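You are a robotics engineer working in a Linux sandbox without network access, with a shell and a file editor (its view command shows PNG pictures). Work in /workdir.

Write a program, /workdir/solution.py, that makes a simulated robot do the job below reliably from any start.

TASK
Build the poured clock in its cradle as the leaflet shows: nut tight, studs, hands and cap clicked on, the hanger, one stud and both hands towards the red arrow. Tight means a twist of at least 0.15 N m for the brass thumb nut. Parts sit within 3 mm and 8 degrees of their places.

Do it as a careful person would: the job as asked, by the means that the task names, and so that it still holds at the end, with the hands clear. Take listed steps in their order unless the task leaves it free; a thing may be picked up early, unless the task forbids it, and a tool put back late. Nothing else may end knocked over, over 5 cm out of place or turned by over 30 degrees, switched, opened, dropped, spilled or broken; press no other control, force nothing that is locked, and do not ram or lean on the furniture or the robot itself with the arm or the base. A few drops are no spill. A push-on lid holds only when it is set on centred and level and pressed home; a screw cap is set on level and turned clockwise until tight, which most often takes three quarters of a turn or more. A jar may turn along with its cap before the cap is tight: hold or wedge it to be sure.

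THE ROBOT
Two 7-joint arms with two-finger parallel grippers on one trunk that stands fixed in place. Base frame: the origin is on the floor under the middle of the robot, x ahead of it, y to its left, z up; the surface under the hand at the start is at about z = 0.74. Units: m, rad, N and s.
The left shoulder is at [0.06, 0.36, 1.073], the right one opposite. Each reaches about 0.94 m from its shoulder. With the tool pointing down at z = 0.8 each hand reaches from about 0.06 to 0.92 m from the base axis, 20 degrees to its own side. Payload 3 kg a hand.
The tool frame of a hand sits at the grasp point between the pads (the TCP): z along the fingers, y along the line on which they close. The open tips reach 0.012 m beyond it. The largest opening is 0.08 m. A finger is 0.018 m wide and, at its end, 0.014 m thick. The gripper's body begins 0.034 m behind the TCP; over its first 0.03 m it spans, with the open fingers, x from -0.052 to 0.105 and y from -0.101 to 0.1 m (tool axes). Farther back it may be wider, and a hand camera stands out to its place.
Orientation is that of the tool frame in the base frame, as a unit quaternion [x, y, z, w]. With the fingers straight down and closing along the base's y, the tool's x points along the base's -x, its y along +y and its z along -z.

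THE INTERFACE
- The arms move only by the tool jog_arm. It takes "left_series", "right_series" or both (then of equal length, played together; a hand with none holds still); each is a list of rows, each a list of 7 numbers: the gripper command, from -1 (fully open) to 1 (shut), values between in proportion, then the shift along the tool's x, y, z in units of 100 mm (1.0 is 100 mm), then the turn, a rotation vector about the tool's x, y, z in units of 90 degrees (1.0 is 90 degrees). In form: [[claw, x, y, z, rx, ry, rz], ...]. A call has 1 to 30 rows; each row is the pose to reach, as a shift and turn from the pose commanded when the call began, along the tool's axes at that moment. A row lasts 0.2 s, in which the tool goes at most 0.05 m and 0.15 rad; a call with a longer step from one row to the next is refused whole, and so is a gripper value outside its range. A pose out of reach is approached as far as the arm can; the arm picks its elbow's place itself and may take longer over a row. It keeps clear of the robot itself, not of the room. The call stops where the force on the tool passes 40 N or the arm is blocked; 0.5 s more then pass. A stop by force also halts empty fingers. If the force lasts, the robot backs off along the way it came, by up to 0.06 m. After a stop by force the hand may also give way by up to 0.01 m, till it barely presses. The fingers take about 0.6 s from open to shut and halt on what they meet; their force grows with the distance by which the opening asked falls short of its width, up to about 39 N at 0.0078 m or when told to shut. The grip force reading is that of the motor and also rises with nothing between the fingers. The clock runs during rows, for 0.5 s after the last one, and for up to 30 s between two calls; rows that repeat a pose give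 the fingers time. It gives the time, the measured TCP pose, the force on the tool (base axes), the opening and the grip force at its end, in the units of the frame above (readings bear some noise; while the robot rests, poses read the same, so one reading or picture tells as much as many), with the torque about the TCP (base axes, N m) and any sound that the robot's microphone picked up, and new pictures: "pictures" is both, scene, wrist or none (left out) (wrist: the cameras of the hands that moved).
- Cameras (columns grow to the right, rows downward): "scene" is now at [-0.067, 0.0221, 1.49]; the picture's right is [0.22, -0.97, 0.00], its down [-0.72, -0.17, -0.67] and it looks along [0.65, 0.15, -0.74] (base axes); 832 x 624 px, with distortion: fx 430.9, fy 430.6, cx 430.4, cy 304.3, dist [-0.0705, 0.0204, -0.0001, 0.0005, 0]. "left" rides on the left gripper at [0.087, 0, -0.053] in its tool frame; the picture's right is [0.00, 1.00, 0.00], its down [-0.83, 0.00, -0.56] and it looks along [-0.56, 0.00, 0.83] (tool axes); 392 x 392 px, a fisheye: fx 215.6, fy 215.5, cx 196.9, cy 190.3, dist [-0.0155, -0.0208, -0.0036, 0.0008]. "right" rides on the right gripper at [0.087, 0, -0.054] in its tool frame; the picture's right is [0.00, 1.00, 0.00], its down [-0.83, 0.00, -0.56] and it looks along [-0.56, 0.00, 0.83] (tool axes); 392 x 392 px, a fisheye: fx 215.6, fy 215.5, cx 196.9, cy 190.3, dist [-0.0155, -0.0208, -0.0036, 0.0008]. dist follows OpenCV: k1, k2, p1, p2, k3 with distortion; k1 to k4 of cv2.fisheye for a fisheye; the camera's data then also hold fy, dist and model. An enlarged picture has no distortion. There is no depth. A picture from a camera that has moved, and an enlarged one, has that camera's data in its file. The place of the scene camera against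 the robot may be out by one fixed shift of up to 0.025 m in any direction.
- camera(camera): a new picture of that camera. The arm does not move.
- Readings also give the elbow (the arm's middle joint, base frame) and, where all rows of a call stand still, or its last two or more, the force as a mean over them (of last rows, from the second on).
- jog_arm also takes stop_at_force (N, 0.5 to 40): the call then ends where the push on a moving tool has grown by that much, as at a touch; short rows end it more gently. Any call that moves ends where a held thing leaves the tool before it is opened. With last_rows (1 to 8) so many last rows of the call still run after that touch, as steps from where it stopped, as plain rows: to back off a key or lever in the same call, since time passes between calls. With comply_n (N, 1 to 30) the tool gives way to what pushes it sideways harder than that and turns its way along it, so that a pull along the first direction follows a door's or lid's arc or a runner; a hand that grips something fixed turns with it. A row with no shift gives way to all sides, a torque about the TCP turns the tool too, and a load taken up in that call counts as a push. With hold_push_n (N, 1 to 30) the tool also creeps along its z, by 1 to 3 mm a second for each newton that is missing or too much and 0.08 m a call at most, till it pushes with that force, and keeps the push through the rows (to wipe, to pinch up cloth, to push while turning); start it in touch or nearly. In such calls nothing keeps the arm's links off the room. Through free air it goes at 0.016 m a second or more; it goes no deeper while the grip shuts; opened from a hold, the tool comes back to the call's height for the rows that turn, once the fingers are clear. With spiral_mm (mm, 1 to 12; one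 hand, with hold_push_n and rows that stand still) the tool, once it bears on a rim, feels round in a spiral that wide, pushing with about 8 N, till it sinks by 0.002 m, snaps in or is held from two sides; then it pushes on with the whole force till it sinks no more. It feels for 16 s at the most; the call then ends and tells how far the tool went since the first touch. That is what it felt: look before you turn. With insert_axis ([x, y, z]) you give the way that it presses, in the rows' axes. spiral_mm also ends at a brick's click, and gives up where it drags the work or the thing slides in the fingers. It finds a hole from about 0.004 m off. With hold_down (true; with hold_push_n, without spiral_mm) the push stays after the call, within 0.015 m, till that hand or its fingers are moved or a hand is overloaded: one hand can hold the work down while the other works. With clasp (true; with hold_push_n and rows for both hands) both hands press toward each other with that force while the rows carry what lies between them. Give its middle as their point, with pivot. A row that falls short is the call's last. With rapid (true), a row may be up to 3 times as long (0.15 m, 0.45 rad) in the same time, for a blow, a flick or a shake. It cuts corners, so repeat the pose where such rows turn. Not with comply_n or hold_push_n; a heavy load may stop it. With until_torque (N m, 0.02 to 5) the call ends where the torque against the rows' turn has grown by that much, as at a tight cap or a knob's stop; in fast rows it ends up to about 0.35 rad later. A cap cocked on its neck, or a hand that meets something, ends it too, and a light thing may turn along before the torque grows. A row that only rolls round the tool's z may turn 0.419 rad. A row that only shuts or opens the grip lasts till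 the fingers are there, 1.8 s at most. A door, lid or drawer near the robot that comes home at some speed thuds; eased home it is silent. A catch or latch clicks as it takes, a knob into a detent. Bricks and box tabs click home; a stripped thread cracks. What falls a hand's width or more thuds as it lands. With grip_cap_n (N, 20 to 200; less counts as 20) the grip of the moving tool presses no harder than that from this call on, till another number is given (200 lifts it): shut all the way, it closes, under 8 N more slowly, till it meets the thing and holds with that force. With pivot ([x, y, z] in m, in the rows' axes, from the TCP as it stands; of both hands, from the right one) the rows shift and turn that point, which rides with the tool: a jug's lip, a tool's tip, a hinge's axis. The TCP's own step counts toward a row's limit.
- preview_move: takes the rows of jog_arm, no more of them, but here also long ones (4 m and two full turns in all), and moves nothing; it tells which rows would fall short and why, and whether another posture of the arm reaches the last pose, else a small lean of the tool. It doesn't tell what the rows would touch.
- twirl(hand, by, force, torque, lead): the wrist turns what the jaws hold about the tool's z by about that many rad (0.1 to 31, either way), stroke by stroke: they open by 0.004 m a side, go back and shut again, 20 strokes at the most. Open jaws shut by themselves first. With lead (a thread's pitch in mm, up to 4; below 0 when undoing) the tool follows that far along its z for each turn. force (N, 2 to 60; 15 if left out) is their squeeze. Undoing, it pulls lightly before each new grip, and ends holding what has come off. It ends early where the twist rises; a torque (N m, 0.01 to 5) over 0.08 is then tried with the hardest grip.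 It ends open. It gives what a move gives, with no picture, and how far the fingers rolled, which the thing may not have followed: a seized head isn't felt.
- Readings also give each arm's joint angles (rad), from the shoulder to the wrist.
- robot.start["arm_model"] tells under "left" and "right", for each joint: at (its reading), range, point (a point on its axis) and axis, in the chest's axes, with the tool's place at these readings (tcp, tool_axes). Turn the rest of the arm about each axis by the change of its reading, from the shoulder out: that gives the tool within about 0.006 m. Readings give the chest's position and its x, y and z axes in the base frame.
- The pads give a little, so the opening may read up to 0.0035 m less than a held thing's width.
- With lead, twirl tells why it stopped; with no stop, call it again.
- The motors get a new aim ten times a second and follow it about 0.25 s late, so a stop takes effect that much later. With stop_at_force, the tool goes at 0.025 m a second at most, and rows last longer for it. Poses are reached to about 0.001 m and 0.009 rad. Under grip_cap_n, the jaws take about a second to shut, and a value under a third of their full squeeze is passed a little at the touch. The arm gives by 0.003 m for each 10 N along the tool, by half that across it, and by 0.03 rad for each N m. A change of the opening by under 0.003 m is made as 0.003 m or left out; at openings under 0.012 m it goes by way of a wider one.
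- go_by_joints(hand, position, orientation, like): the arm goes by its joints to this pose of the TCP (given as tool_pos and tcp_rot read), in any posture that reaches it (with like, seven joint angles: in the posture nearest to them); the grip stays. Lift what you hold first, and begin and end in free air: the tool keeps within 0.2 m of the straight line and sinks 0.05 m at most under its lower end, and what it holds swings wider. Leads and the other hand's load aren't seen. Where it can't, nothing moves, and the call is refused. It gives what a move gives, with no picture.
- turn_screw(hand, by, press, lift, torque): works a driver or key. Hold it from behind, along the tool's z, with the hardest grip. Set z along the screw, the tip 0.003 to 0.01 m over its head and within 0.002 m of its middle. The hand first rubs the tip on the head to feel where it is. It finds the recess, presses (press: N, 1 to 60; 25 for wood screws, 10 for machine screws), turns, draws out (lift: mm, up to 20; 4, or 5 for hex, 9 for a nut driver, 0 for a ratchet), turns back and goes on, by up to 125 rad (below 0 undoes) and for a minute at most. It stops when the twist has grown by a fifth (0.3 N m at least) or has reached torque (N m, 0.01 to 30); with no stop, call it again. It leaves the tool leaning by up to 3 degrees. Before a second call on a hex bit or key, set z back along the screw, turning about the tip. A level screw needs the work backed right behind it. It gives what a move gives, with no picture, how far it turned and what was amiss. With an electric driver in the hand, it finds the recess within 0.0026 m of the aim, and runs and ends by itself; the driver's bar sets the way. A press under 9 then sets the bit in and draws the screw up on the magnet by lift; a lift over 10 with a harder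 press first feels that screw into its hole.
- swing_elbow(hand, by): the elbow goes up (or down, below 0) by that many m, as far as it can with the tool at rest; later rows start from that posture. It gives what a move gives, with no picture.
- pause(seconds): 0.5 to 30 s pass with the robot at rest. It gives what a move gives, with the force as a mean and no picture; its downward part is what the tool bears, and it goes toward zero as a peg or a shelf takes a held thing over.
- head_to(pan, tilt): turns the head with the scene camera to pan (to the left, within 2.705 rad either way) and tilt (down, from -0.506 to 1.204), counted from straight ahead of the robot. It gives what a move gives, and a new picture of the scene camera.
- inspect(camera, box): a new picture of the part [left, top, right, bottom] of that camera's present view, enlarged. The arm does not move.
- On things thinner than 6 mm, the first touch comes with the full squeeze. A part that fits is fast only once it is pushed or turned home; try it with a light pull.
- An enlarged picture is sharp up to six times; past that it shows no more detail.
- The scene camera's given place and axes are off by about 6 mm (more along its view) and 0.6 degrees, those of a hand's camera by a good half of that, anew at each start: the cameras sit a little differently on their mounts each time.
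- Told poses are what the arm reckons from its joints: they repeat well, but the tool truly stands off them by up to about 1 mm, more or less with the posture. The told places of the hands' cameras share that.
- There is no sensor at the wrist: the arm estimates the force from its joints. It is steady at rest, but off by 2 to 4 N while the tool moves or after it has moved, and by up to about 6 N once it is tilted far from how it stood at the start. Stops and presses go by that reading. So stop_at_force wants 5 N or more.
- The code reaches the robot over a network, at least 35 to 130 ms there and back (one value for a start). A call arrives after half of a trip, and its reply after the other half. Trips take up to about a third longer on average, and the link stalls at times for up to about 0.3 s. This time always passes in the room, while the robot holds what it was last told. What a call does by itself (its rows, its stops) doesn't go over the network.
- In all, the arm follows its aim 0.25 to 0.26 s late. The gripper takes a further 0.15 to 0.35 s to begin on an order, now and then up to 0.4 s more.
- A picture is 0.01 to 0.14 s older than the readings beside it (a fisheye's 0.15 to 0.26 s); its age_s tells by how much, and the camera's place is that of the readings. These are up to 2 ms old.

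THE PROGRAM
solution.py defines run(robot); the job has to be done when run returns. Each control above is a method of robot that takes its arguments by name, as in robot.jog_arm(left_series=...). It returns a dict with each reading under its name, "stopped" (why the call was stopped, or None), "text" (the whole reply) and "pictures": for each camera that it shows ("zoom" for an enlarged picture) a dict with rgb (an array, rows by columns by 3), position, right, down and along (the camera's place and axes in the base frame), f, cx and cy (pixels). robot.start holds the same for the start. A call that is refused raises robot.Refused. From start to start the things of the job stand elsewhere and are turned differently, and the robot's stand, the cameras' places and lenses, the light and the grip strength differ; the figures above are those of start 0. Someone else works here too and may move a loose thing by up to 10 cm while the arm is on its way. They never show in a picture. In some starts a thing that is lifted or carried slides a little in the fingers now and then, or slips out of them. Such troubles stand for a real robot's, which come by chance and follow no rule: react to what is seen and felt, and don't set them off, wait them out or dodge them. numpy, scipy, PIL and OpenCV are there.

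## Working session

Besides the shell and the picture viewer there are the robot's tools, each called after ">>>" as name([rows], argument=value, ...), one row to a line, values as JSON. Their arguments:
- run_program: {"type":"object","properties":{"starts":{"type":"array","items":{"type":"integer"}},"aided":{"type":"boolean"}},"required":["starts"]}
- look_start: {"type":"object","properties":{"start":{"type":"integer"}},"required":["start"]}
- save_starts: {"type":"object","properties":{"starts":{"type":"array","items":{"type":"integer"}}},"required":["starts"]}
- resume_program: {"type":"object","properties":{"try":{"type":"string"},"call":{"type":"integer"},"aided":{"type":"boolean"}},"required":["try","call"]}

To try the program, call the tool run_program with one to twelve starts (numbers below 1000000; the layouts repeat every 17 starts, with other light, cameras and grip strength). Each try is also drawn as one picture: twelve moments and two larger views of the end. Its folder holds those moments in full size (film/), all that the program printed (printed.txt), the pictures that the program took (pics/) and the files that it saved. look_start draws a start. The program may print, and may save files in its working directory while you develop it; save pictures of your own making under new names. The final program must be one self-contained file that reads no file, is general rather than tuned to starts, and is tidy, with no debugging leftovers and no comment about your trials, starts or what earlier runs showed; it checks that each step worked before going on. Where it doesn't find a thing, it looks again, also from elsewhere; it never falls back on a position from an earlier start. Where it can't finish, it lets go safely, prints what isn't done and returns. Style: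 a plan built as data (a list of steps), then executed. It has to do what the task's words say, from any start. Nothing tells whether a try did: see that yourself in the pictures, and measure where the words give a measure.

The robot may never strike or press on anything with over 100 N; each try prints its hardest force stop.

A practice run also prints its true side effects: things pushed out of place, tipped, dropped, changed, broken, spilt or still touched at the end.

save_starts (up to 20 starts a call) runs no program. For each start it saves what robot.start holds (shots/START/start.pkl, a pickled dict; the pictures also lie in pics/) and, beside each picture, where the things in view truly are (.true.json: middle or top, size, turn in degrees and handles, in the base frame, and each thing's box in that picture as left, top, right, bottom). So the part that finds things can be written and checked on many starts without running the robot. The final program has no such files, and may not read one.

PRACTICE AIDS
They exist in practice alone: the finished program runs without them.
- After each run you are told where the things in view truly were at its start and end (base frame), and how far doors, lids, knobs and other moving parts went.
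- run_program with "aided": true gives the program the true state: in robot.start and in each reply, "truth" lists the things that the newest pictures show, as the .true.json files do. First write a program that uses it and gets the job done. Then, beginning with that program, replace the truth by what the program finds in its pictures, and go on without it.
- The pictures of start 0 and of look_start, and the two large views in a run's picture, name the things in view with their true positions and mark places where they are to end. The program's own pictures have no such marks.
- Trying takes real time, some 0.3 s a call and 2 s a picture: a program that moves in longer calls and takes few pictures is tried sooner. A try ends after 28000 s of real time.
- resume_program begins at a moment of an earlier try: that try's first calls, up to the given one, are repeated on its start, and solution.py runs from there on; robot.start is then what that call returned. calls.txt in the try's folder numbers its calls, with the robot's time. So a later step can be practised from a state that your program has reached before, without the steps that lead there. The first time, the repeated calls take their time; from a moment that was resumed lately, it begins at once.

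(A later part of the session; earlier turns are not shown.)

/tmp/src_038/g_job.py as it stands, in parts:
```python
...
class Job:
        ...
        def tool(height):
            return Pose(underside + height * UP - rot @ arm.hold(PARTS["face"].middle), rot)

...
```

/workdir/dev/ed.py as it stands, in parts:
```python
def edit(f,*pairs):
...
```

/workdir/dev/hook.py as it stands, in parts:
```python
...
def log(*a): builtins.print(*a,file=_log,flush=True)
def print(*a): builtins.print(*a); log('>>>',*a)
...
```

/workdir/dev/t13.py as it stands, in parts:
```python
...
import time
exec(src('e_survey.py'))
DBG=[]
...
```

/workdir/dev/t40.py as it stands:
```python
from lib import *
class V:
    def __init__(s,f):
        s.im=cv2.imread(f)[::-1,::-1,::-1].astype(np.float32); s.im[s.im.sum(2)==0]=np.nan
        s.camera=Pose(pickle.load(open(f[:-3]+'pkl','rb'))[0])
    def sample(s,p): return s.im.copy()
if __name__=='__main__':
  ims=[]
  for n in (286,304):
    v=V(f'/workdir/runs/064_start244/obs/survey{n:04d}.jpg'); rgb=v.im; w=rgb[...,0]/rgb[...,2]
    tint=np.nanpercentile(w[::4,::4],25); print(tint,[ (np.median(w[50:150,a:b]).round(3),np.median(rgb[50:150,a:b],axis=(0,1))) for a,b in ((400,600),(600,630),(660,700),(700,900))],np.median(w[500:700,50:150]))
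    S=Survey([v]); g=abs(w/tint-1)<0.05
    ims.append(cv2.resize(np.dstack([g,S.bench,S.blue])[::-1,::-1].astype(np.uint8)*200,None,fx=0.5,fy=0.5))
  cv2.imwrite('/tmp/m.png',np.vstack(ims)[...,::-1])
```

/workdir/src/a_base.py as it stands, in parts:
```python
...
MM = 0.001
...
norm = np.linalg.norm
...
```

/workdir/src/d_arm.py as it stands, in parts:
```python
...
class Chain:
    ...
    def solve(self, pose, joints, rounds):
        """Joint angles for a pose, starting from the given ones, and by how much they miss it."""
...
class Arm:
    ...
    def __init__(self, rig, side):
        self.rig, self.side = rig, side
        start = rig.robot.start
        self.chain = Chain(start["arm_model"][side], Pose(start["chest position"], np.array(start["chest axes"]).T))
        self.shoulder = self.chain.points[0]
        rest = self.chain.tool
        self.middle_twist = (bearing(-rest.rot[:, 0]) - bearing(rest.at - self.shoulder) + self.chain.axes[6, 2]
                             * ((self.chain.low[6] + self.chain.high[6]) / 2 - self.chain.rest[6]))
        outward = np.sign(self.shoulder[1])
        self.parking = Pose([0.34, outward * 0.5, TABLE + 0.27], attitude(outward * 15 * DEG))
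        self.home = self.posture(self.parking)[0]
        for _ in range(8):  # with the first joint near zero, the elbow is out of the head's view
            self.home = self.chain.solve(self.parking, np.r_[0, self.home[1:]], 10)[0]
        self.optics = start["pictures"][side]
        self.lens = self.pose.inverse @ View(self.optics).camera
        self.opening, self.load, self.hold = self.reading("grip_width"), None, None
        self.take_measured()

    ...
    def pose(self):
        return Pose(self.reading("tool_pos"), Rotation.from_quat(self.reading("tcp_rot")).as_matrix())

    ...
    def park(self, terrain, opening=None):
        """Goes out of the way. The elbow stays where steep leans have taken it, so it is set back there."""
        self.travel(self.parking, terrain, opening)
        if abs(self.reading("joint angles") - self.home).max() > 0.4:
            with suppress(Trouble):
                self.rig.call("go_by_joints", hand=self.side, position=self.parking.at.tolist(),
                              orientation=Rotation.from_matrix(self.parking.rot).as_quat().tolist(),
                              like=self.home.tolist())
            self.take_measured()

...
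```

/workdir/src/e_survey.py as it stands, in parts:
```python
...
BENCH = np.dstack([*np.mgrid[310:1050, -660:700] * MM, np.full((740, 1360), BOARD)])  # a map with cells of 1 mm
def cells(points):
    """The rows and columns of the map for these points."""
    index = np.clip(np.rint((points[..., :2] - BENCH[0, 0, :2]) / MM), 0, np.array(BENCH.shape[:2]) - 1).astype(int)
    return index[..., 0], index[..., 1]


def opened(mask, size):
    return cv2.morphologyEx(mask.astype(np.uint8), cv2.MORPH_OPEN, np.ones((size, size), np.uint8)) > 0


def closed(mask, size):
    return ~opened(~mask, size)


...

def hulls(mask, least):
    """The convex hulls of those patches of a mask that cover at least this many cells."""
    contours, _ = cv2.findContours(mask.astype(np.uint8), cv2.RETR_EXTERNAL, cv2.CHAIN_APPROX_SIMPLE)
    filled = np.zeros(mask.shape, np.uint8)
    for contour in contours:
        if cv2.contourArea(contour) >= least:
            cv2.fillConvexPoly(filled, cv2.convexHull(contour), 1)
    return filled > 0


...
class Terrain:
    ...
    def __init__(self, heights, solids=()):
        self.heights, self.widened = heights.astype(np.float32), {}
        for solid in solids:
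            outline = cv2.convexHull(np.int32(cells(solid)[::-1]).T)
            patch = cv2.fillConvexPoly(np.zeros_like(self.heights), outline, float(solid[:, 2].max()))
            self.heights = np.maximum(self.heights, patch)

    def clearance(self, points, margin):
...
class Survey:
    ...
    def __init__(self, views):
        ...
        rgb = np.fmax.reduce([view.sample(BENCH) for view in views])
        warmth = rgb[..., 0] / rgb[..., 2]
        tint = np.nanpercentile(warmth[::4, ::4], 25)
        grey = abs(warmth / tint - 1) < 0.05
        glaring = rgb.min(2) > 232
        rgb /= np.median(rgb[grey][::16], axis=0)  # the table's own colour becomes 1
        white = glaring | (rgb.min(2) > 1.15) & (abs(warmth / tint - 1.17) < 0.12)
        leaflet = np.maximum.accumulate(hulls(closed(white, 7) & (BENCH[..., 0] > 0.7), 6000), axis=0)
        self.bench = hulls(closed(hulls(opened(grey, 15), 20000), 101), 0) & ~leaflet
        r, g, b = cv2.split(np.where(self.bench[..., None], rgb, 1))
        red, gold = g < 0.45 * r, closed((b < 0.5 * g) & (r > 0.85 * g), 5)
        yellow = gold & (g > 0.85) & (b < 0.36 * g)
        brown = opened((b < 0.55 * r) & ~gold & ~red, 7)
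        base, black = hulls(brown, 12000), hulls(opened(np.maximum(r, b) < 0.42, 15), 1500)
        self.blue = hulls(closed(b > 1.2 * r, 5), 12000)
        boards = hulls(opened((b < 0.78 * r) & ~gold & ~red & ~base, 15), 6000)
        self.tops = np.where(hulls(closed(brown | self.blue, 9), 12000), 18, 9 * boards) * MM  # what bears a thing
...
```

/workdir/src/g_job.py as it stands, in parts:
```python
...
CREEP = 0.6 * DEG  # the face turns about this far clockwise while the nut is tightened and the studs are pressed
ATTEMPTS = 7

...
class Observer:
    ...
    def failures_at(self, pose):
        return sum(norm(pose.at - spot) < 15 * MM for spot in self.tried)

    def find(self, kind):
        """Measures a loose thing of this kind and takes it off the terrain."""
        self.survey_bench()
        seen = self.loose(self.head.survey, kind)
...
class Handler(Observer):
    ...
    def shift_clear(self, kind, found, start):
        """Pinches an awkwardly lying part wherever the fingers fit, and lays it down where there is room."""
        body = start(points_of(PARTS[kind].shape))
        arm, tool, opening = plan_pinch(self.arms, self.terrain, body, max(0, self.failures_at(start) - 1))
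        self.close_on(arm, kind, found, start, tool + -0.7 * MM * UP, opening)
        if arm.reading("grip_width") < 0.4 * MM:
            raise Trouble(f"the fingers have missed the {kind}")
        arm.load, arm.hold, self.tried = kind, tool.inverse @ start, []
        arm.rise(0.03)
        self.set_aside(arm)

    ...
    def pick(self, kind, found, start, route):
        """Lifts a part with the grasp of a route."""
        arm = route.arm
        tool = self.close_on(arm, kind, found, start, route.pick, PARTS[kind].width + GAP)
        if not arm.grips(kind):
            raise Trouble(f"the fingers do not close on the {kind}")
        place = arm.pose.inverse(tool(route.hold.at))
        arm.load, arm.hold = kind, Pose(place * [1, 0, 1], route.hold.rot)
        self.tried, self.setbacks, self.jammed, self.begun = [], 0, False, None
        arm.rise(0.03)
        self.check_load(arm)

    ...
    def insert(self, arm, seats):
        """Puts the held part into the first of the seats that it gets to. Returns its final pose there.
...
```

```bash
cd /workdir; for r in 249 250; do grep -B7 "fell short" runs/065_start$r/log.txt | cut -c1-200 | sed 's/  */ /g'; done
```

```text
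297 745s grip<close_on r [ 824.3 -263.8 793.5] hd 0 ln -5 rl -0 F[ 0. 2. -0.] w22.7 
298 746s lower<close_on r [ 825.6 -263.4 775.4] hd 0 ln -5 rl -0 F[1. 1. 1.] w22.7 
299 748s lower<close_on r [ 825.1 -263.3 767.4] hd 0 ln -5 rl -0 F[-1. 1. 2.] w22.7 
300 749s grip<close_on r [ 825.1 -263.4 767.5] hd -0 ln -5 rl -0 F[-1. 1. 2.] w11.9 
301 750s rise<pick r [ 825.1 -264. 797.2] hd -0 ln -5 rl -0 F[-1. 1. 0.] w11.9 
302 755s travel<sight r [582.8 81.1 870.2] hd 109 ln -5 rl 0 F[-0. 1. -0.] w11.9 J[ 2.9 -1.6 -1.6 1.6 -1.5 1.5 -0.6] e1.07
 !! right hand out of reach, approached as far as the arm can: row 20 (row 20: joint 1 at its end (1 is at the shoulder); short by 0.025 m and 0.122 rad)
>>> fourth stud clicked in: the right arm fell short
438 982s grip<close_on r [ 795.4 -216.5 789.4] hd 15 ln -0 rl -0 F[0. 0. 0.] w22.7 
439 983s lower<close_on r [ 795.8 -217.1 773.7] hd 15 ln -0 rl -0 F[-0. 0. 0.] w22.7 
440 985s lower<close_on r [ 796.2 -216.7 765.6] hd 15 ln -0 rl -0 F[0. 0. 1.] w22.7 
441 986s grip<close_on r [ 796.2 -216.8 765.6] hd 15 ln -0 rl -0 F[0. 0. 1.] w11.8 
442 987s rise<pick r [ 795.5 -216.2 795.4] hd 15 ln -0 rl -0 F[-0. -0. -1.] w11.8 
443 990s travel<sight r [732.5 -38.7 843.7] hd 91 ln -0 rl 0 F[ 0. -0. -1.] w11.8 J[ 2.9 -1.6 -1.6 1.2 -1.6 1.6 -0.7] e1.06
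 !! right hand out of reach, approached as far as the arm can: row 12 (row 12: joint 1 at its end (1 is at the shoulder); short by 0.009 m and 0.07 rad)
>>> cap clicked on: the right arm fell short
```

```bash
cd /workdir; cat > dev/t41.py <<'E'
import glob,re,numpy as np,collections
st=collections.defaultdict(lambda:[0,0,0])
for f in sorted(glob.glob('/workdir/runs/0[456]*/log.txt')):
    last={}
    for l in open(f):
        m=re.match(r'\d+ \d+s (\S+) ([lr]) \[\s*(\S+)\s+(\S+)\s+(\S+?)\s*\].*J\[(.*)\]',l)
        if not m: continue
        x,y=float(m[3]),float(m[4]); J=np.array(m[6].split(),float); side=m[2]
        if abs(x-340)<4 and abs(abs(y)-500)<4: last[side]=J; continue
        if side in last and 'park' not in m[1]:
            P=last.pop(side); d=np.hypot(x-60,abs(y)-360)
            if J[3]<2.25:
                k=(round(P[2],1)); st[k][0]+=1; st[k][1]+=J[1]<0; st[k][2]+=abs(J[2])>0.9
for k in sorted(st): print(k,st[k])
E
python3 dev/t41.py
```

```text
-0.8 [7, np.int64(4), np.int64(4)]
-0.7 [16, np.int64(0), np.int64(0)]
-0.6 [54, np.int64(0), np.int64(0)]
-0.5 [146, np.int64(0), np.int64(0)]
-0.4 [192, np.int64(0), np.int64(0)]
-0.3 [505, np.int64(0), np.int64(0)]
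-0.2 [722, np.int64(0), np.int64(0)]
-0.1 [199, np.int64(0), np.int64(0)]
-0.0 [109, np.int64(0), np.int64(0)]
0.1 [111, np.int64(0), np.int64(0)]
0.2 [30, np.int64(0), np.int64(0)]
0.3 [16, np.int64(0), np.int64(0)]
0.4 [3, np.int64(0), np.int64(0)]
0.5 [1, np.int64(0), np.int64(0)]
0.6 [5, np.int64(0), np.int64(0)]
0.7 [4, np.int64(2), np.int64(2)]
```

```bash
cd /workdir; for r in 249 250; do grep -B32 "fell short" runs/065_start$r/log.txt | grep " r \[.*J\[" | sed 's/  */ /g; s/F\[.*J/J/' | tail -7; echo; done; cat > dev/t42.py <<'E'
import glob,re,numpy as np,collections
for pat in ('047','055','056','059','064','065'):
  n=0;fl=[]
  for f in sorted(glob.glob(f'/workdir/runs/{pat}*/log.txt')):
    prev={}
    for l in open(f):
        m=re.match(r'\d+ \d+s (\S+) ([lr]) \[\s*(\S+)\s+(\S+)\s+(\S+?)\s*\].*J\[(.*)\]',l)
        if not m: continue
        J=np.array(m[6].split(),float); side=m[2]; n+=1
        bad=lambda J:abs(J[2])>1.3 and J[1]<0 or abs(J[0])>2
        if side in prev and bad(J) and not bad(prev[side][0]): fl.append((f[-11:-8],side,prev[side][1],prev[side][0][:4].tolist(),m[1][7:],(m[3],m[4]),J[:4].tolist()))
        prev[side]=J,(m[3],m[4])
  print(pat,n,len(fl))
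  for x in fl[:12]: print('  ',*x)
E
python3 dev/t42.py
```

```text
287 728s travel<examine r [ 843.4 -287.3 836.4] hd 8 ln 0 rl -0 J[ 2.8 -1.3 -2.3 0.9 -0.9 1.3 0.2] e1.11
288 729s travel<examine r [ 843.3 -287.4 836.3] hd 8 ln 0 rl -0 J[ 2.8 -1.3 -2.3 0.9 -0.9 1.3 0.2] e1.11
290 731s travel<examine r [ 815.9 -233.7 800.3] hd 8 ln 0 rl -0 J[ 2.8 -1.3 -2.3 1.1 -0.9 1.2 0.4] e1.11
292 734s travel<sight r [ 815.9 -234.2 810.4] hd 8 ln 0 rl -0 J[ 2.8 -1.3 -2.3 1.1 -0.9 1.2 0.4] e1.12
293 739s travel<sight r [ 821.4 -260.1 805.3] hd 80 ln -5 rl -0 J[ 2.7 -1.4 -2.1 1.1 -1. 1.2 -0.9] e1.10
295 743s travel<sight r [ 824.3 -263.8 793.5] hd 0 ln -5 rl -0 J[ 2.7 -1.3 -2.2 1.2 -1. 1.1 0.5] e1.12
302 755s travel<sight r [582.8 81.1 870.2] hd 109 ln -5 rl 0 J[ 2.9 -1.6 -1.6 1.6 -1.5 1.5 -0.6] e1.07

428 966s travel<examine r [ 841.5 -236.9 830.7] hd 11 ln 0 rl -0 J[ 2.9 -1.4 -2. 0.8 -1.2 1.4 0.3] e1.08
429 967s travel<examine r [ 841.5 -236.8 830.9] hd 11 ln 0 rl -0 J[ 2.9 -1.4 -2. 0.8 -1.2 1.4 0.3] e1.08
431 969s travel<examine r [ 790. -183.4 798.8] hd 11 ln 0 rl -0 J[ 2.8 -1.4 -2. 1.2 -1.2 1.3 0.5] e1.10
433 972s travel<sight r [ 789.5 -183.6 809.3] hd 11 ln 0 rl -0 J[ 2.7 -1.4 -2. 1.2 -1.2 1.3 0.5] e1.10
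434 977s travel<sight r [ 795.4 -216.2 800.9] hd 95 ln 0 rl -0 J[ 2.7 -1.4 -1.9 1.2 -1.3 1.3 -1. ] e1.09
436 981s travel<sight r [ 795.4 -216.5 789.4] hd 15 ln -0 rl -0 J[ 2.7 -1.4 -2. 1.2 -1.2 1.2 0.4] e1.10
443 990s travel<sight r [732.5 -38.7 843.7] hd 91 ln -0 rl 0 J[ 2.9 -1.6 -1.6 1.2 -1.6 1.6 -0.7] e1.06

047 2081 1
   rt8 l ('340.1', '308.1') [-0.7, -0.1, 1.1, 3.0] examine ('307.8', '351.4') [-1.0, -0.8, 1.7, 3.0]
055 0 0
056 2123 0
059 2119 0
064 2355 7
   240 l ('616.5', '81.') [1.6, 1.1, -1.0, 2.0] park ('377.6', '487.2') [2.2, 0.7, -2.5, 2.8]
   244 r ('664.7', '-39.1') [-0.3, 0.9, 1.0, 1.6] park ('383.6', '-486.7') [-2.6, 0.9, 2.2, 2.7]
   244 r ('666.', '-44.7') [-0.3, 0.9, 0.9, 1.6] park ('370.6', '-492.2') [-2.6, 0.9, 2.2, 2.8]
   244 r ('709.8', '-32.9') [-0.1, 0.9, 0.8, 1.4] park ('387.8', '-489.8') [-2.6, 0.8, 2.2, 2.7]
   244 r ('341.', '-500.2') [-1.1, -0.8, 0.7, 2.8] examine ('744.6', '-122.3') [-2.3, -0.8, 2.4, 1.4]
   244 r ('340.4', '-499.5') [-1.1, -0.9, 0.7, 2.8] examine ('744.5', '-119.6') [-2.3, -0.8, 2.4, 1.4]
   244 r ('680.5', '-21.9') [-0.2, 0.9, 0.9, 1.5] park ('386.3', '-488.4') [-2.6, 0.8, 2.2, 2.7]
065 2146 17
   240 r ('341.', '-499.9') [0.2, -0.8, -0.7, 2.8] sight ('497.3', '-99.5') [2.5, -0.6, -2.1, 2.3]
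   249 r ('340.9', '-500.1') [0.4, -0.9, -0.8, 2.8] examine ('843.4', '-287.3') [2.8, -1.3, -2.3, 0.9]
   250 r ('340.1', '-499.3') [0.4, -1.0, -0.8, 2.8] examine ('841.5', '-236.9') [2.9, -1.4, -2.0, 0.8]
   253 r ('369.', '-315.4') [0.3, -0.1, -0.1, 3.0] examine ('297.3', '-271.') [-0.8, -0.6, 1.6, 3.0]
   253 r ('339.7', '-500.6') [-0.0, -0.8, -0.5, 2.9] examine ('326.6', '-403.9') [-1.2, -0.9, 1.5, 3.0]
   253 l ('359.', '232.6') [0.2, -0.1, 0.2, 3.0] examine ('322.', '307.9') [-1.1, -0.2, 1.6, 3.0]
   253 r ('358.3', '-256.3') [0.4, -0.1, -0.1, 3.0] examine ('293.9', '-278.7') [-0.7, -0.9, 1.7, 3.0]
   253 r ('340.3', '-500.2') [-0.0, -0.8, -0.5, 2.9] examine ('329.9', '-399.4') [-1.2, -0.9, 1.6, 3.0]
   253 l ('360.7', '232.2') [0.6, -0.1, -0.2, 3.0] examine ('321.5', '307.1') [-1.1, -0.3, 1.7, 3.0]
   253 r ('362.9', '-259.7') [0.6, -0.1, -0.4, 3.0] examine ('295.4', '-282.2') [-0.8, -0.8, 1.6, 3.0]
   253 r ('340.1', '-500.2') [-0.0, -0.8, -0.5, 2.9] examine ('331.', '-398.8') [-1.2, -0.9, 1.6, 3.0]
   253 l ('357.6', '231.8') [0.6, -0.1, -0.2, 3.0] examine ('320.4', '307.3') [-1.0, -0.2, 1.6, 3.0]
```

```bash
cd /workdir; python3 - <<'E'
import sys; sys.path.insert(0,'dev')
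from ed import edit
edit('e_survey.py',("self.bench = hulls(closed(hulls(opened(grey, 15), 20000), 101), 0) & ~leaflet","self.bench = hull(np.argwhere(hulls(opened(grey, 15), 20000))) & ~leaflet"),
("""def hulls(mask, least):
""","""def hull(places):
    \"\"\"The mask of the convex hull of these cells, given as rows and columns.\"\"\"
    outline = cv2.convexHull(np.int32(places[:, ::-1]))
    return cv2.fillConvexPoly(np.zeros(BENCH.shape[:2], np.uint8), outline, 1) > 0


def hulls(mask, least):
"""),
("""            outline = cv2.convexHull(np.int32(cells(solid)[::-1]).T)
            patch = cv2.fillConvexPoly(np.zeros_like(self.heights), outline, float(solid[:, 2].max()))
            self.heights = np.maximum(self.heights, patch)
""","""            self.heights = np.maximum(self.heights, hull(np.transpose(cells(solid))) * np.float32(solid[:, 2].max()))
"""))
edit('d_arm.py',("""        for _ in range(8):  # with the first joint near zero, the elbow is out of the head's view
            self.home = self.chain.solve(self.parking, np.r_[0, self.home[1:]], 10)[0]
""","""        for _ in range(8):  # the elbow is to lean outward a little, which keeps it out of the head's view
            self.home = self.chain.solve(self.parking, np.r_[-0.28, self.home[1:]], 10)[0]
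"""),("""self.home).max() > 0.4:""","""self.home).max() > 0.35:"""))
edit('g_job.py',("ATTEMPTS = 7","ATTEMPTS = 10"),
("""        return sum(norm(pose.at - spot) < 15 * MM for spot in self.tried)
""","""        return sum(norm(pose.at - spot) < 15 * MM for spot in self.tried)

    def forget(self, pose):
        self.tried = [spot for spot in self.tried if norm(pose.at - spot) > 25 * MM]
"""),
("""        arm.load, arm.hold, self.tried = kind, tool.inverse @ start, []
""","""        arm.load, arm.hold = kind, tool.inverse @ start
        self.forget(start)
"""),
("""        self.tried, self.setbacks, self.jammed, self.begun = [], 0, False, None
""","""        self.setbacks, self.jammed, self.begun = 0, False, None
        self.forget(start)
"""))
E
cat > dev/t43.py <<'E'
from lib import *
from t40 import V
import warnings; warnings.simplefilter('ignore')
from multiprocessing import Pool
def one(f):
    v=V(f); rgb=v.im; w=rgb[...,0]/rgb[...,2]; tint=np.nanpercentile(w[::4,::4],25); g=abs(w/tint-1)<0.05
    old=hulls(opened(g,15),20000); new=hull(np.argwhere(old)); return f[14:],int((new&~old).sum())
fs=[f for d in sorted(glob.glob('/workdir/runs/0[456]*')) for f in sorted(glob.glob(d+'/obs/survey*.jpg'))[::2] if cv2.imread(f).shape[0]==740]
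R=Pool(4).map(one,fs); print(len(R)); print([r for r in R if r[1]>1500])
E
cd dev; nproc; time python3 t43.py; rm -rf __pycache__; awk 'length>120' ../src/*.py
```

```text
2multiprocessing.pool.RemoteTraceback: 
"""
Traceback (most recent call last):
  File "/workdir/dev/t43.py", line 6, in one
    v=V(f); rgb=v.im; w=rgb[...,0]/rgb[...,2]; tint=np.nanpercentile(w[::4,::4],25); g=abs(w/tint-1)<0.05
  File "/workdir/dev/t40.py", line 5, in __init__
    s.camera=Pose(pickle.load(open(f[:-3]+'pkl','rb'))[0])
                              ~~~~^^^^^^^^^^^^^^^^^^^
FileNotFoundError: [Errno 2] No such file or directory: '/workdir/runs/048_start111/obs/survey0340.pkl'
"""

The above exception was the direct cause of the following exception:

Traceback (most recent call last):
  File "/workdir/dev/t43.py", line 9, in <module>
    R=Pool(4).map(one,fs); print(len(R)); print([r for r in R if r[1]>1500])
FileNotFoundError: [Errno 2] No such file or directory: '/workdir/runs/048_start111/obs/survey0340.pkl'

real	0m47.671s
user	1m22.570s
sys	0m4.251s
```

```bash
cd /workdir; X="lower<insert" W=190 dev/lg 065_start254 6 6 | grep -v "s insert" | head -50; for r in runs/065_*; do echo -n "$r: "; grep "skew " $r/log.txt | grep -v obs | awk '{printf "%s ", $2}'; echo; done
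```

```text
=== step 6 at call 257 real 724s: third stud clicked in
 survey fac:[660 119] nut:[654 118] stu:[663 47],[717 133],[681 -248],[721 -246] yel:[602 -82] whi:[609 -141] cap:[548 94],[749 -148]
 obs62 fitted<identify s0.68 [681.7 -248.5 754.6] y0.0 t0.1 d[1,0.8 0.2] || stud[682, -248, 756]y-28t0 stud[723, -246, 756]y-119t0
 obs64 fitted<identify s0.90 [681.7 -248.5 762.2] y-134.7 t175.5 d[2.5 0.9 7.5] || stud[682, -248, 756]y-28t0 stud[723, -246, 756]y-119t0
 route 0.3s none
 route 0.2s none
 route 14.2s left cost 6.96 mid [-4,0,11] pick [394.7 5.3 755.5] hd -45 ln -20 rl 0 place [640.9 195.3 805,] hd 59 ln 70 rl 0
 route 0.8s right cost 3.39 mid [0,0,10.3] pick [687.8 -252.2 765.7] hd -30 ln 41 rl 2 place [403.6 -3.6 757.4] hd 135 ln -30 rl 0
 obs66 spot<sight s0.76 [681.9 -248.6 762.6] y-134.5 t173.2 d[0.2 0.1 0.3] || stud[682, -248, 756]y-28t0 stud[723, -246, 756]y-119t0
270 697s lower<close_on r [688.5 -252.2 774.4] hd -30 ln 41 rl 2 F[0,-1,2] w23.0 
271 699s lower<close_on r [688.6 -252.1 765.6] hd -30 ln 41 rl 2 F[0,0,2] w23.0 
 obs67 see_load<put_down s0.71 [3.7 0.2 6.9] y0.0 t45.0 d[0.1 0.2 0.2]
277 711s lower<put_down r [403,-2.8 766.3] hd 135 ln -30 rl 0 F[0,0,2] w11.2 
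278 713s lower<put_down r [403.6 -2.9 757.5] hd 135 ln -30 rl 0 F[0,-1,2] w11.2 
 survey fac:[660 119] nut:[654 118] stu:[663 48],[716 133],[721 -246],[395 -6] yel:[602 -82] whi:[608 -141] cap:[548 94],[749 -148]
 obs68 fitted<identify s0.82 [395.8 -2.3 746.8] y130.5 t90.3 d[1.2 3.7 1.4] || stud[397, -3, 746]y136t90 yellow[623, -80, 759]y3t0
 route 6.1s left cost 8.18 mid [4,0,13.1] pick [406.1 -12.3 755.7] hd -44 ln 30 rl 0 place [628.2 192.5 807.5] hd -31 ln -60 rl 0
 obs70 spot<sight s0.81 [395.7 -2.3 746.7] y133.3 t90.6 d[0.1 0,0.1] || stud[397, -3, 746]y136t90 yellow[623, -80, 759]y3t0
 obs71 spot<sight s0.81 [395.9 -2,746.4] y133.9 t90.7 d[0.2 0.3 0.3] || stud[397, -3, 746]y136t90 yellow[623, -80, 759]y3t0
301 775s lower<close_on l [406,-12.2 763.7] hd -44 ln 30 rl 0 F[1,0,0] w22.6 
302 777s lower<close_on l [406.8 -12.4 756,] hd -44 ln 30 rl 0 F[0,0,-1] w22.6 
 obs72 see_load<spot s0.86 [8.1 0.2 15.9] y180.0 t120.1 d[0,0.2 0.1]
 obs73 spot<sight s0.38 [635.8 188.2 792.7] y103.6 t0.0 d[0.4 0.6 0.8] || stud[643, 206, 817]y113t0 nut[654, 119, 796]y56t0
 obs74 see_load<spot s0.81 [8.1 0.3 15.7] y180.0 t119.7 d[0,0.1 0.2]
 obs75 spot<sight s0.40 [637.1 195.3 793.8] y103.6 t0.0 d[0.9 7.6 2,] || stud[619, 197, 805]y-167t0 nut[654, 119, 796]y56t0
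 obs76 see_load<spot s0.89 [8.1 0.3 15.8] y180.0 t120.0 d[0.1 0,0.1]
 obs77 spot<sight s0.38 [639.3 188.4 792.8] y103.6 t0.0 d[3.1 0.7 0.9] || stud[636, 206, 817]y138t0 nut[654, 119, 796]y56t0
 obs78 see_load<spot s0.88 [8.2 0.3 15.8] y180.0 t120.2 d[0,0,0]
 obs79 spot<sight s0.36 [629.6 184.6 792.6] y103.6 t0.0 d[-6.6 -3,0.8] || stud[627, 205, 817]y163t0 movement[645, 117, 794]y-167t0
>>> third stud clicked in: the stud and its place are not seen where they were
 survey fac:[660 119] nut:[654 118] stu:[663 48],[716 133],[719 -244] yel:[601 -81] whi:[608 -140] cap:[548 94],[747 -147]
 obs80 see_load<spot s0.86 [8.2 0.2 15.7] y180.0 t120.2 d[0,0.1 0,]
 obs81 spot<sight s0.41 [635.2 188.6 792.7] y103.6 t0.0 d[-1,1,0.8] || stud[643, 203, 818]y113t0 nut[654, 119, 796]y56t0
 obs82 see_load<spot s0.80 [8.2 0.3 15.6] y180.0 t119.7 d[0,0.1 0.1]
 obs83 spot<sight s0.40 [637.4 195.7 793.7] y103.6 t0.0 d[1.2 8.1 1.9] || stud[620, 198, 805]y-167t0 nut[654, 119, 796]y56t0
 obs84 see_load<spot s0.89 [8.3 0.3 15.7] y180.0 t119.9 d[0.1 0,0,]
 obs85 spot<sight s0.33 [639.4 189,793.6] y103.6 t0.0 d[3.2 1.4 1.8] || stud[635, 206, 817]y138t0 nut[654, 119, 796]y56t0
 obs86 see_load<spot s0.89 [8.3 0.3 15.7] y180.0 t120.2 d[0,0,0]
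 obs87 spot<sight s0.66 [629.7 185.9 793.8] y103.6 t0.0 d[-6.5 -1.7 1.9] || stud[627, 204, 817]y163t0 movement[645, 117, 794]y-167t0
>>> third stud clicked in: the stud and its place are not seen where they were
330 849s lower<set_aside l [407.5 -7.6 760.4] hd -45 ln 30 rl 0 F[2,0,-1] w11.0 
331 851s lower<set_aside l [407.4 -7.7 755.9] hd -45 ln 30 rl 0 F[1,1,2] w11.0 
 survey fac:[660 119] nut:[654 118] stu:[663 48],[716 133],[719 -244],[398 -1] yel:[602 -81] whi:[608 -140] cap:[548 94],[747 -147]
 obs88 fitted<identify s0.20 [633.7 208.2 791.6] y0.5 t90.0 d[-2.5 20.6 -1.6] || nut[654, 119, 796]y56t0 movement[645, 117, 794]y-167t0
 obs90 fitted<identify s0.20 [633.6 208.2 791.7] y-128.5 t94.4 d[-3,22.2 -1.8] || nut[654, 119, 796]y56t0 movement[645, 117, 794]y-167t0
 survey fac:[660 119] nut:[654 118] stu:[662 48],[716 133],[719 -244],[398 -1] yel:[601 -81] whi:[609 -140] cap:[548 94],[747 -147]
 obs92 fitted<identify s0.38 [397.1 2.5 748.5] y145.4 t90.1 d[0.5 3.5 3.1] || stud[460, 30, 747]y134t90 yellow[623, -80, 759]y3t0
 obs94 fitted<identify s0.46 [396.9 2.5 748.8] y76.3 t96.0 d[1.1 3.5 3.1] || stud[460, 30, 747]y134t90 yellow[623, -80, 759]y3t0
>>> third stud clicked in: the stud is not where it was seen
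 survey fac:[660 119] nut:[654 118] stu:[662 48],[716 133],[719 -244],[455 30] yel:[602 -81] whi:[609 -140] cap:[548 94],[747 -147]
runs/065_start240: -1.0 0.5 1.0 
runs/065_start244: -16.5 1.0 -1.0 
runs/065_start246: -19.5 1.5 0.0 
runs/065_start247: -8.5 1.0 1.0 
runs/065_start248: -17.0 1.5 1.5 
runs/065_start249: -1.5 -0.0 0.5 
runs/065_start250: -13.5 1.0 2.0 
runs/065_start251: -39.0 2.0 0.5 -2.0 
runs/065_start252: 8.5 0.5 1.5 
runs/065_start253: 3.5 0.5 2.5 
runs/065_start254: -21.0 -1.5 -0.0 0.5 
runs/065_start255: -1.5 1.0 2.0 
```

```bash
cd /workdir; ls -la . src dev | head -100; wc -l src/*; cat dev/mk
```

```text
.:
total 136
drwxr-xr-x   8 agent agent   4096 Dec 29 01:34 .
drwxr-xr-x  22 root  root    4096 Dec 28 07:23 ..
drwxr-xr-x   2 agent agent   4096 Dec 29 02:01 dev
drwxr-xr-x   2 agent agent   4096 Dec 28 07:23 pics
drwxr-xr-x 184 agent agent   4096 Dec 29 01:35 runs
drwxr-xr-x  19 agent agent   4096 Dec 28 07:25 shots
-rw-r--r--   1 agent agent 103943 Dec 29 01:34 solution.py
drwxr-xr-x   2 agent agent   4096 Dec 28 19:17 src
drwxr-xr-x   3 agent agent   4096 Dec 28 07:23 start0

dev:
total 332
drwxr-xr-x 2 agent agent 4096 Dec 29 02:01 .
drwxr-xr-x 8 agent agent 4096 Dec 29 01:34 ..
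-rw-r--r-- 1 agent agent 1298 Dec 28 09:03 cal.py
-rw-r--r-- 1 agent agent 4575 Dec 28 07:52 core.py
-rw-r--r-- 1 agent agent  243 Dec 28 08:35 data.py
-rwxr-xr-x 1 agent agent 1127 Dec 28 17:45 drops
-rw-r--r-- 1 agent agent 1651 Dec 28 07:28 e1.py
-rw-r--r-- 1 agent agent 1103 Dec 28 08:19 e10.py
-rw-r--r-- 1 agent agent  719 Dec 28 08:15 e11.py
-rw-r--r-- 1 agent agent 1286 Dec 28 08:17 e12.py
-rw-r--r-- 1 agent agent  768 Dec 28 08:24 e13.py
-rw-r--r-- 1 agent agent 1168 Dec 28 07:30 e2.py
-rw-r--r-- 1 agent agent 1923 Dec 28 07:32 e3.py
-rw-r--r-- 1 agent agent 1024 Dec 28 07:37 e4.py
-rw-r--r-- 1 agent agent 4058 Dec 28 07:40 e5.py
-rw-r--r-- 1 agent agent 3312 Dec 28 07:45 e6.py
-rw-r--r-- 1 agent agent 1614 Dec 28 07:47 e7.py
-rw-r--r-- 1 agent agent  894 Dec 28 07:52 e8.py
-rw-r--r-- 1 agent agent 1601 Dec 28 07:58 e9.py
-rw-r--r-- 1 agent agent  305 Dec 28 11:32 ed.py
-rw-r--r-- 1 agent agent 3312 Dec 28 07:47 face_ok.py
-rw-r--r-- 1 agent agent 8380 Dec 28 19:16 hook.py
-rw-r--r-- 1 agent agent 3955 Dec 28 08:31 hook0.py
-rw-r--r-- 1 agent agent 1312 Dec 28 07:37 kin.py
-rwxr-xr-x 1 agent agent  483 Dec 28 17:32 lg
-rw-r--r-- 1 agent agent 2171 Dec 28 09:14 lib.py
-rw-r--r-- 1 agent agent 2621 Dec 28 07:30 lib0.py
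-rwxr-xr-x 1 agent agent  424 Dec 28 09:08 mk
-rw-r--r-- 1 agent agent  776 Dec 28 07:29 mont.py
-rwxr-xr-x 1 agent agent  423 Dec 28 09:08 ob
-rwxr-xr-x 1 agent agent  759 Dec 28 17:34 sv
-rw-r--r-- 1 agent agent  547 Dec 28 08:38 t1.py
-rw-r--r-- 1 agent agent  767 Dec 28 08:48 t10.py
-rw-r--r-- 1 agent agent  793 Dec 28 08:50 t11.py
-rw-r--r-- 1 agent agent  759 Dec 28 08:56 t12.py
-rw-r--r-- 1 agent agent 1948 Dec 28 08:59 t13.py
-rw-r--r-- 1 agent agent 1069 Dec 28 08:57 t14.py
-rw-r--r-- 1 agent agent  585 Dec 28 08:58 t15.py
-rw-r--r-- 1 agent agent  121 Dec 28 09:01 t16.py
-rw-r--r-- 1 agent agent 1469 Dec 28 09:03 t17.py
-rw-r--r-- 1 agent agent 1031 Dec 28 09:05 t18.py
-rw-r--r-- 1 agent agent 2515 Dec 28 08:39 t2.py
-rw-r--r-- 1 agent agent 1371 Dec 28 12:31 t20.py
-rw-r--r-- 1 agent agent 1053 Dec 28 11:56 t21.py
-rw-r--r-- 1 agent agent 1183 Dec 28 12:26 t22.py
-rw-r--r-- 1 agent agent  821 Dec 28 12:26 t23.py
-rw-r--r-- 1 agent agent 1058 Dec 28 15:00 t24.py
-rw-r--r-- 1 agent agent  905 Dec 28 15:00 t25.py
-rw-r--r-- 1 agent agent 2357 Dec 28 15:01 t26.py
-rw-r--r-- 1 agent agent 1022 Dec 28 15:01 t27.py
-rw-r--r-- 1 agent agent 1273 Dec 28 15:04 t28.py
-rw-r--r-- 1 agent agent  705 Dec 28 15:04 t29.py
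-rw-r--r-- 1 agent agent  869 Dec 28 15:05 t29b.py
-rw-r--r-- 1 agent agent 1346 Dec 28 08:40 t3.py
-rw-r--r-- 1 agent agent 1003 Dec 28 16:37 t30.py
-rw-r--r-- 1 agent agent 1150 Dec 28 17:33 t31.py
-rw-r--r-- 1 agent agent 3048 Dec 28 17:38 t32.py
-rw-r--r-- 1 agent agent 1039 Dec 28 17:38 t33.py
-rw-r--r-- 1 agent agent 1278 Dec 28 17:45 t34.py
-rw-r--r-- 1 agent agent 1050 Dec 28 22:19 t35.py
-rw-r--r-- 1 agent agent  746 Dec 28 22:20 t36.py
-rw-r--r-- 1 agent agent 1857 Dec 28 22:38 t37.py
-rw-r--r-- 1 agent agent 1063 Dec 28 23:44 t38.py
-rw-r--r-- 1 agent agent  843 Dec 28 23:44 t39.py
-rw-r--r-- 1 agent agent 1913 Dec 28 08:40 t4.py
-rw-r--r-- 1 agent agent  811 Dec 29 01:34 t40.py
-rw-r--r-- 1 agent agent  702 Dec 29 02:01 t41.py
-rw-r--r-- 1 agent agent  692 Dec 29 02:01 t42.py
-rw-r--r-- 1 agent agent  552 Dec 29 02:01 t43.py
-rw-r--r-- 1 agent agent  769 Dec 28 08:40 t5.py
-rw-r--r-- 1 agent agent 3206 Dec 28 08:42 t6.py
-rw-r--r-- 1 agent agent 1998 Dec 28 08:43 t7.py
-rw-r--r-- 1 agent agent 1406 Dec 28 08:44 t8.py
-rw-r--r-- 1 agent agent 1791 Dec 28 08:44 t9.py
-rw-r--r-- 1 agent agent  562 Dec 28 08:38 vis.py
-rw-r--r-- 1 agent agent  895 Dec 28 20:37 x_drop.py
-rw-r--r-- 1 agent agent 1168 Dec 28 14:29 x_press.py
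-rw-r--r-- 1 agent agent 1434 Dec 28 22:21 x_press2.py
-rwxr-xr-x 1 agent agent  131 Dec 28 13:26 xp

src:
total 112
drwxr-xr-x 2 agent agent  4096 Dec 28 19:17 .
drwxr-xr-x 8 agent agent  4096 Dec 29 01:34 ..
-rw-r--r-- 1 agent agent  3585 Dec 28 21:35 a_base.py
  117 src/a_base.py
  169 src/b_vision.py
  146 src/c_parts.py
  292 src/d_arm.py
  187 src/e_survey.py
  122 src/f_plan.py
  845 src/g_job.py
 1878 total
#!/bin/bash
# mk [final] | mk LAST ATTEMPTS [RUN FIRST]
cd /workdir
if [ "$1" = final ]; then cat src/[a-z]_*.py > solution.py; exit; fi
{ cat src/[a-z]_*.py dev/hook.py; echo "LAST=${1:-99}; ATTEMPTS=${2:-ATTEMPTS}; RESUME='$3'; FIRST=${4:-0}; SAVE=${SAVE:-1}"; [ -n "$EXTRA" ] && cat $EXTRA; } > solution.py
python3 -m py_compile solution.py && rm -rf __pycache__
[ -n "$3" ] && grep "=== step $4 " runs/$3/log.txt
exit 0
```

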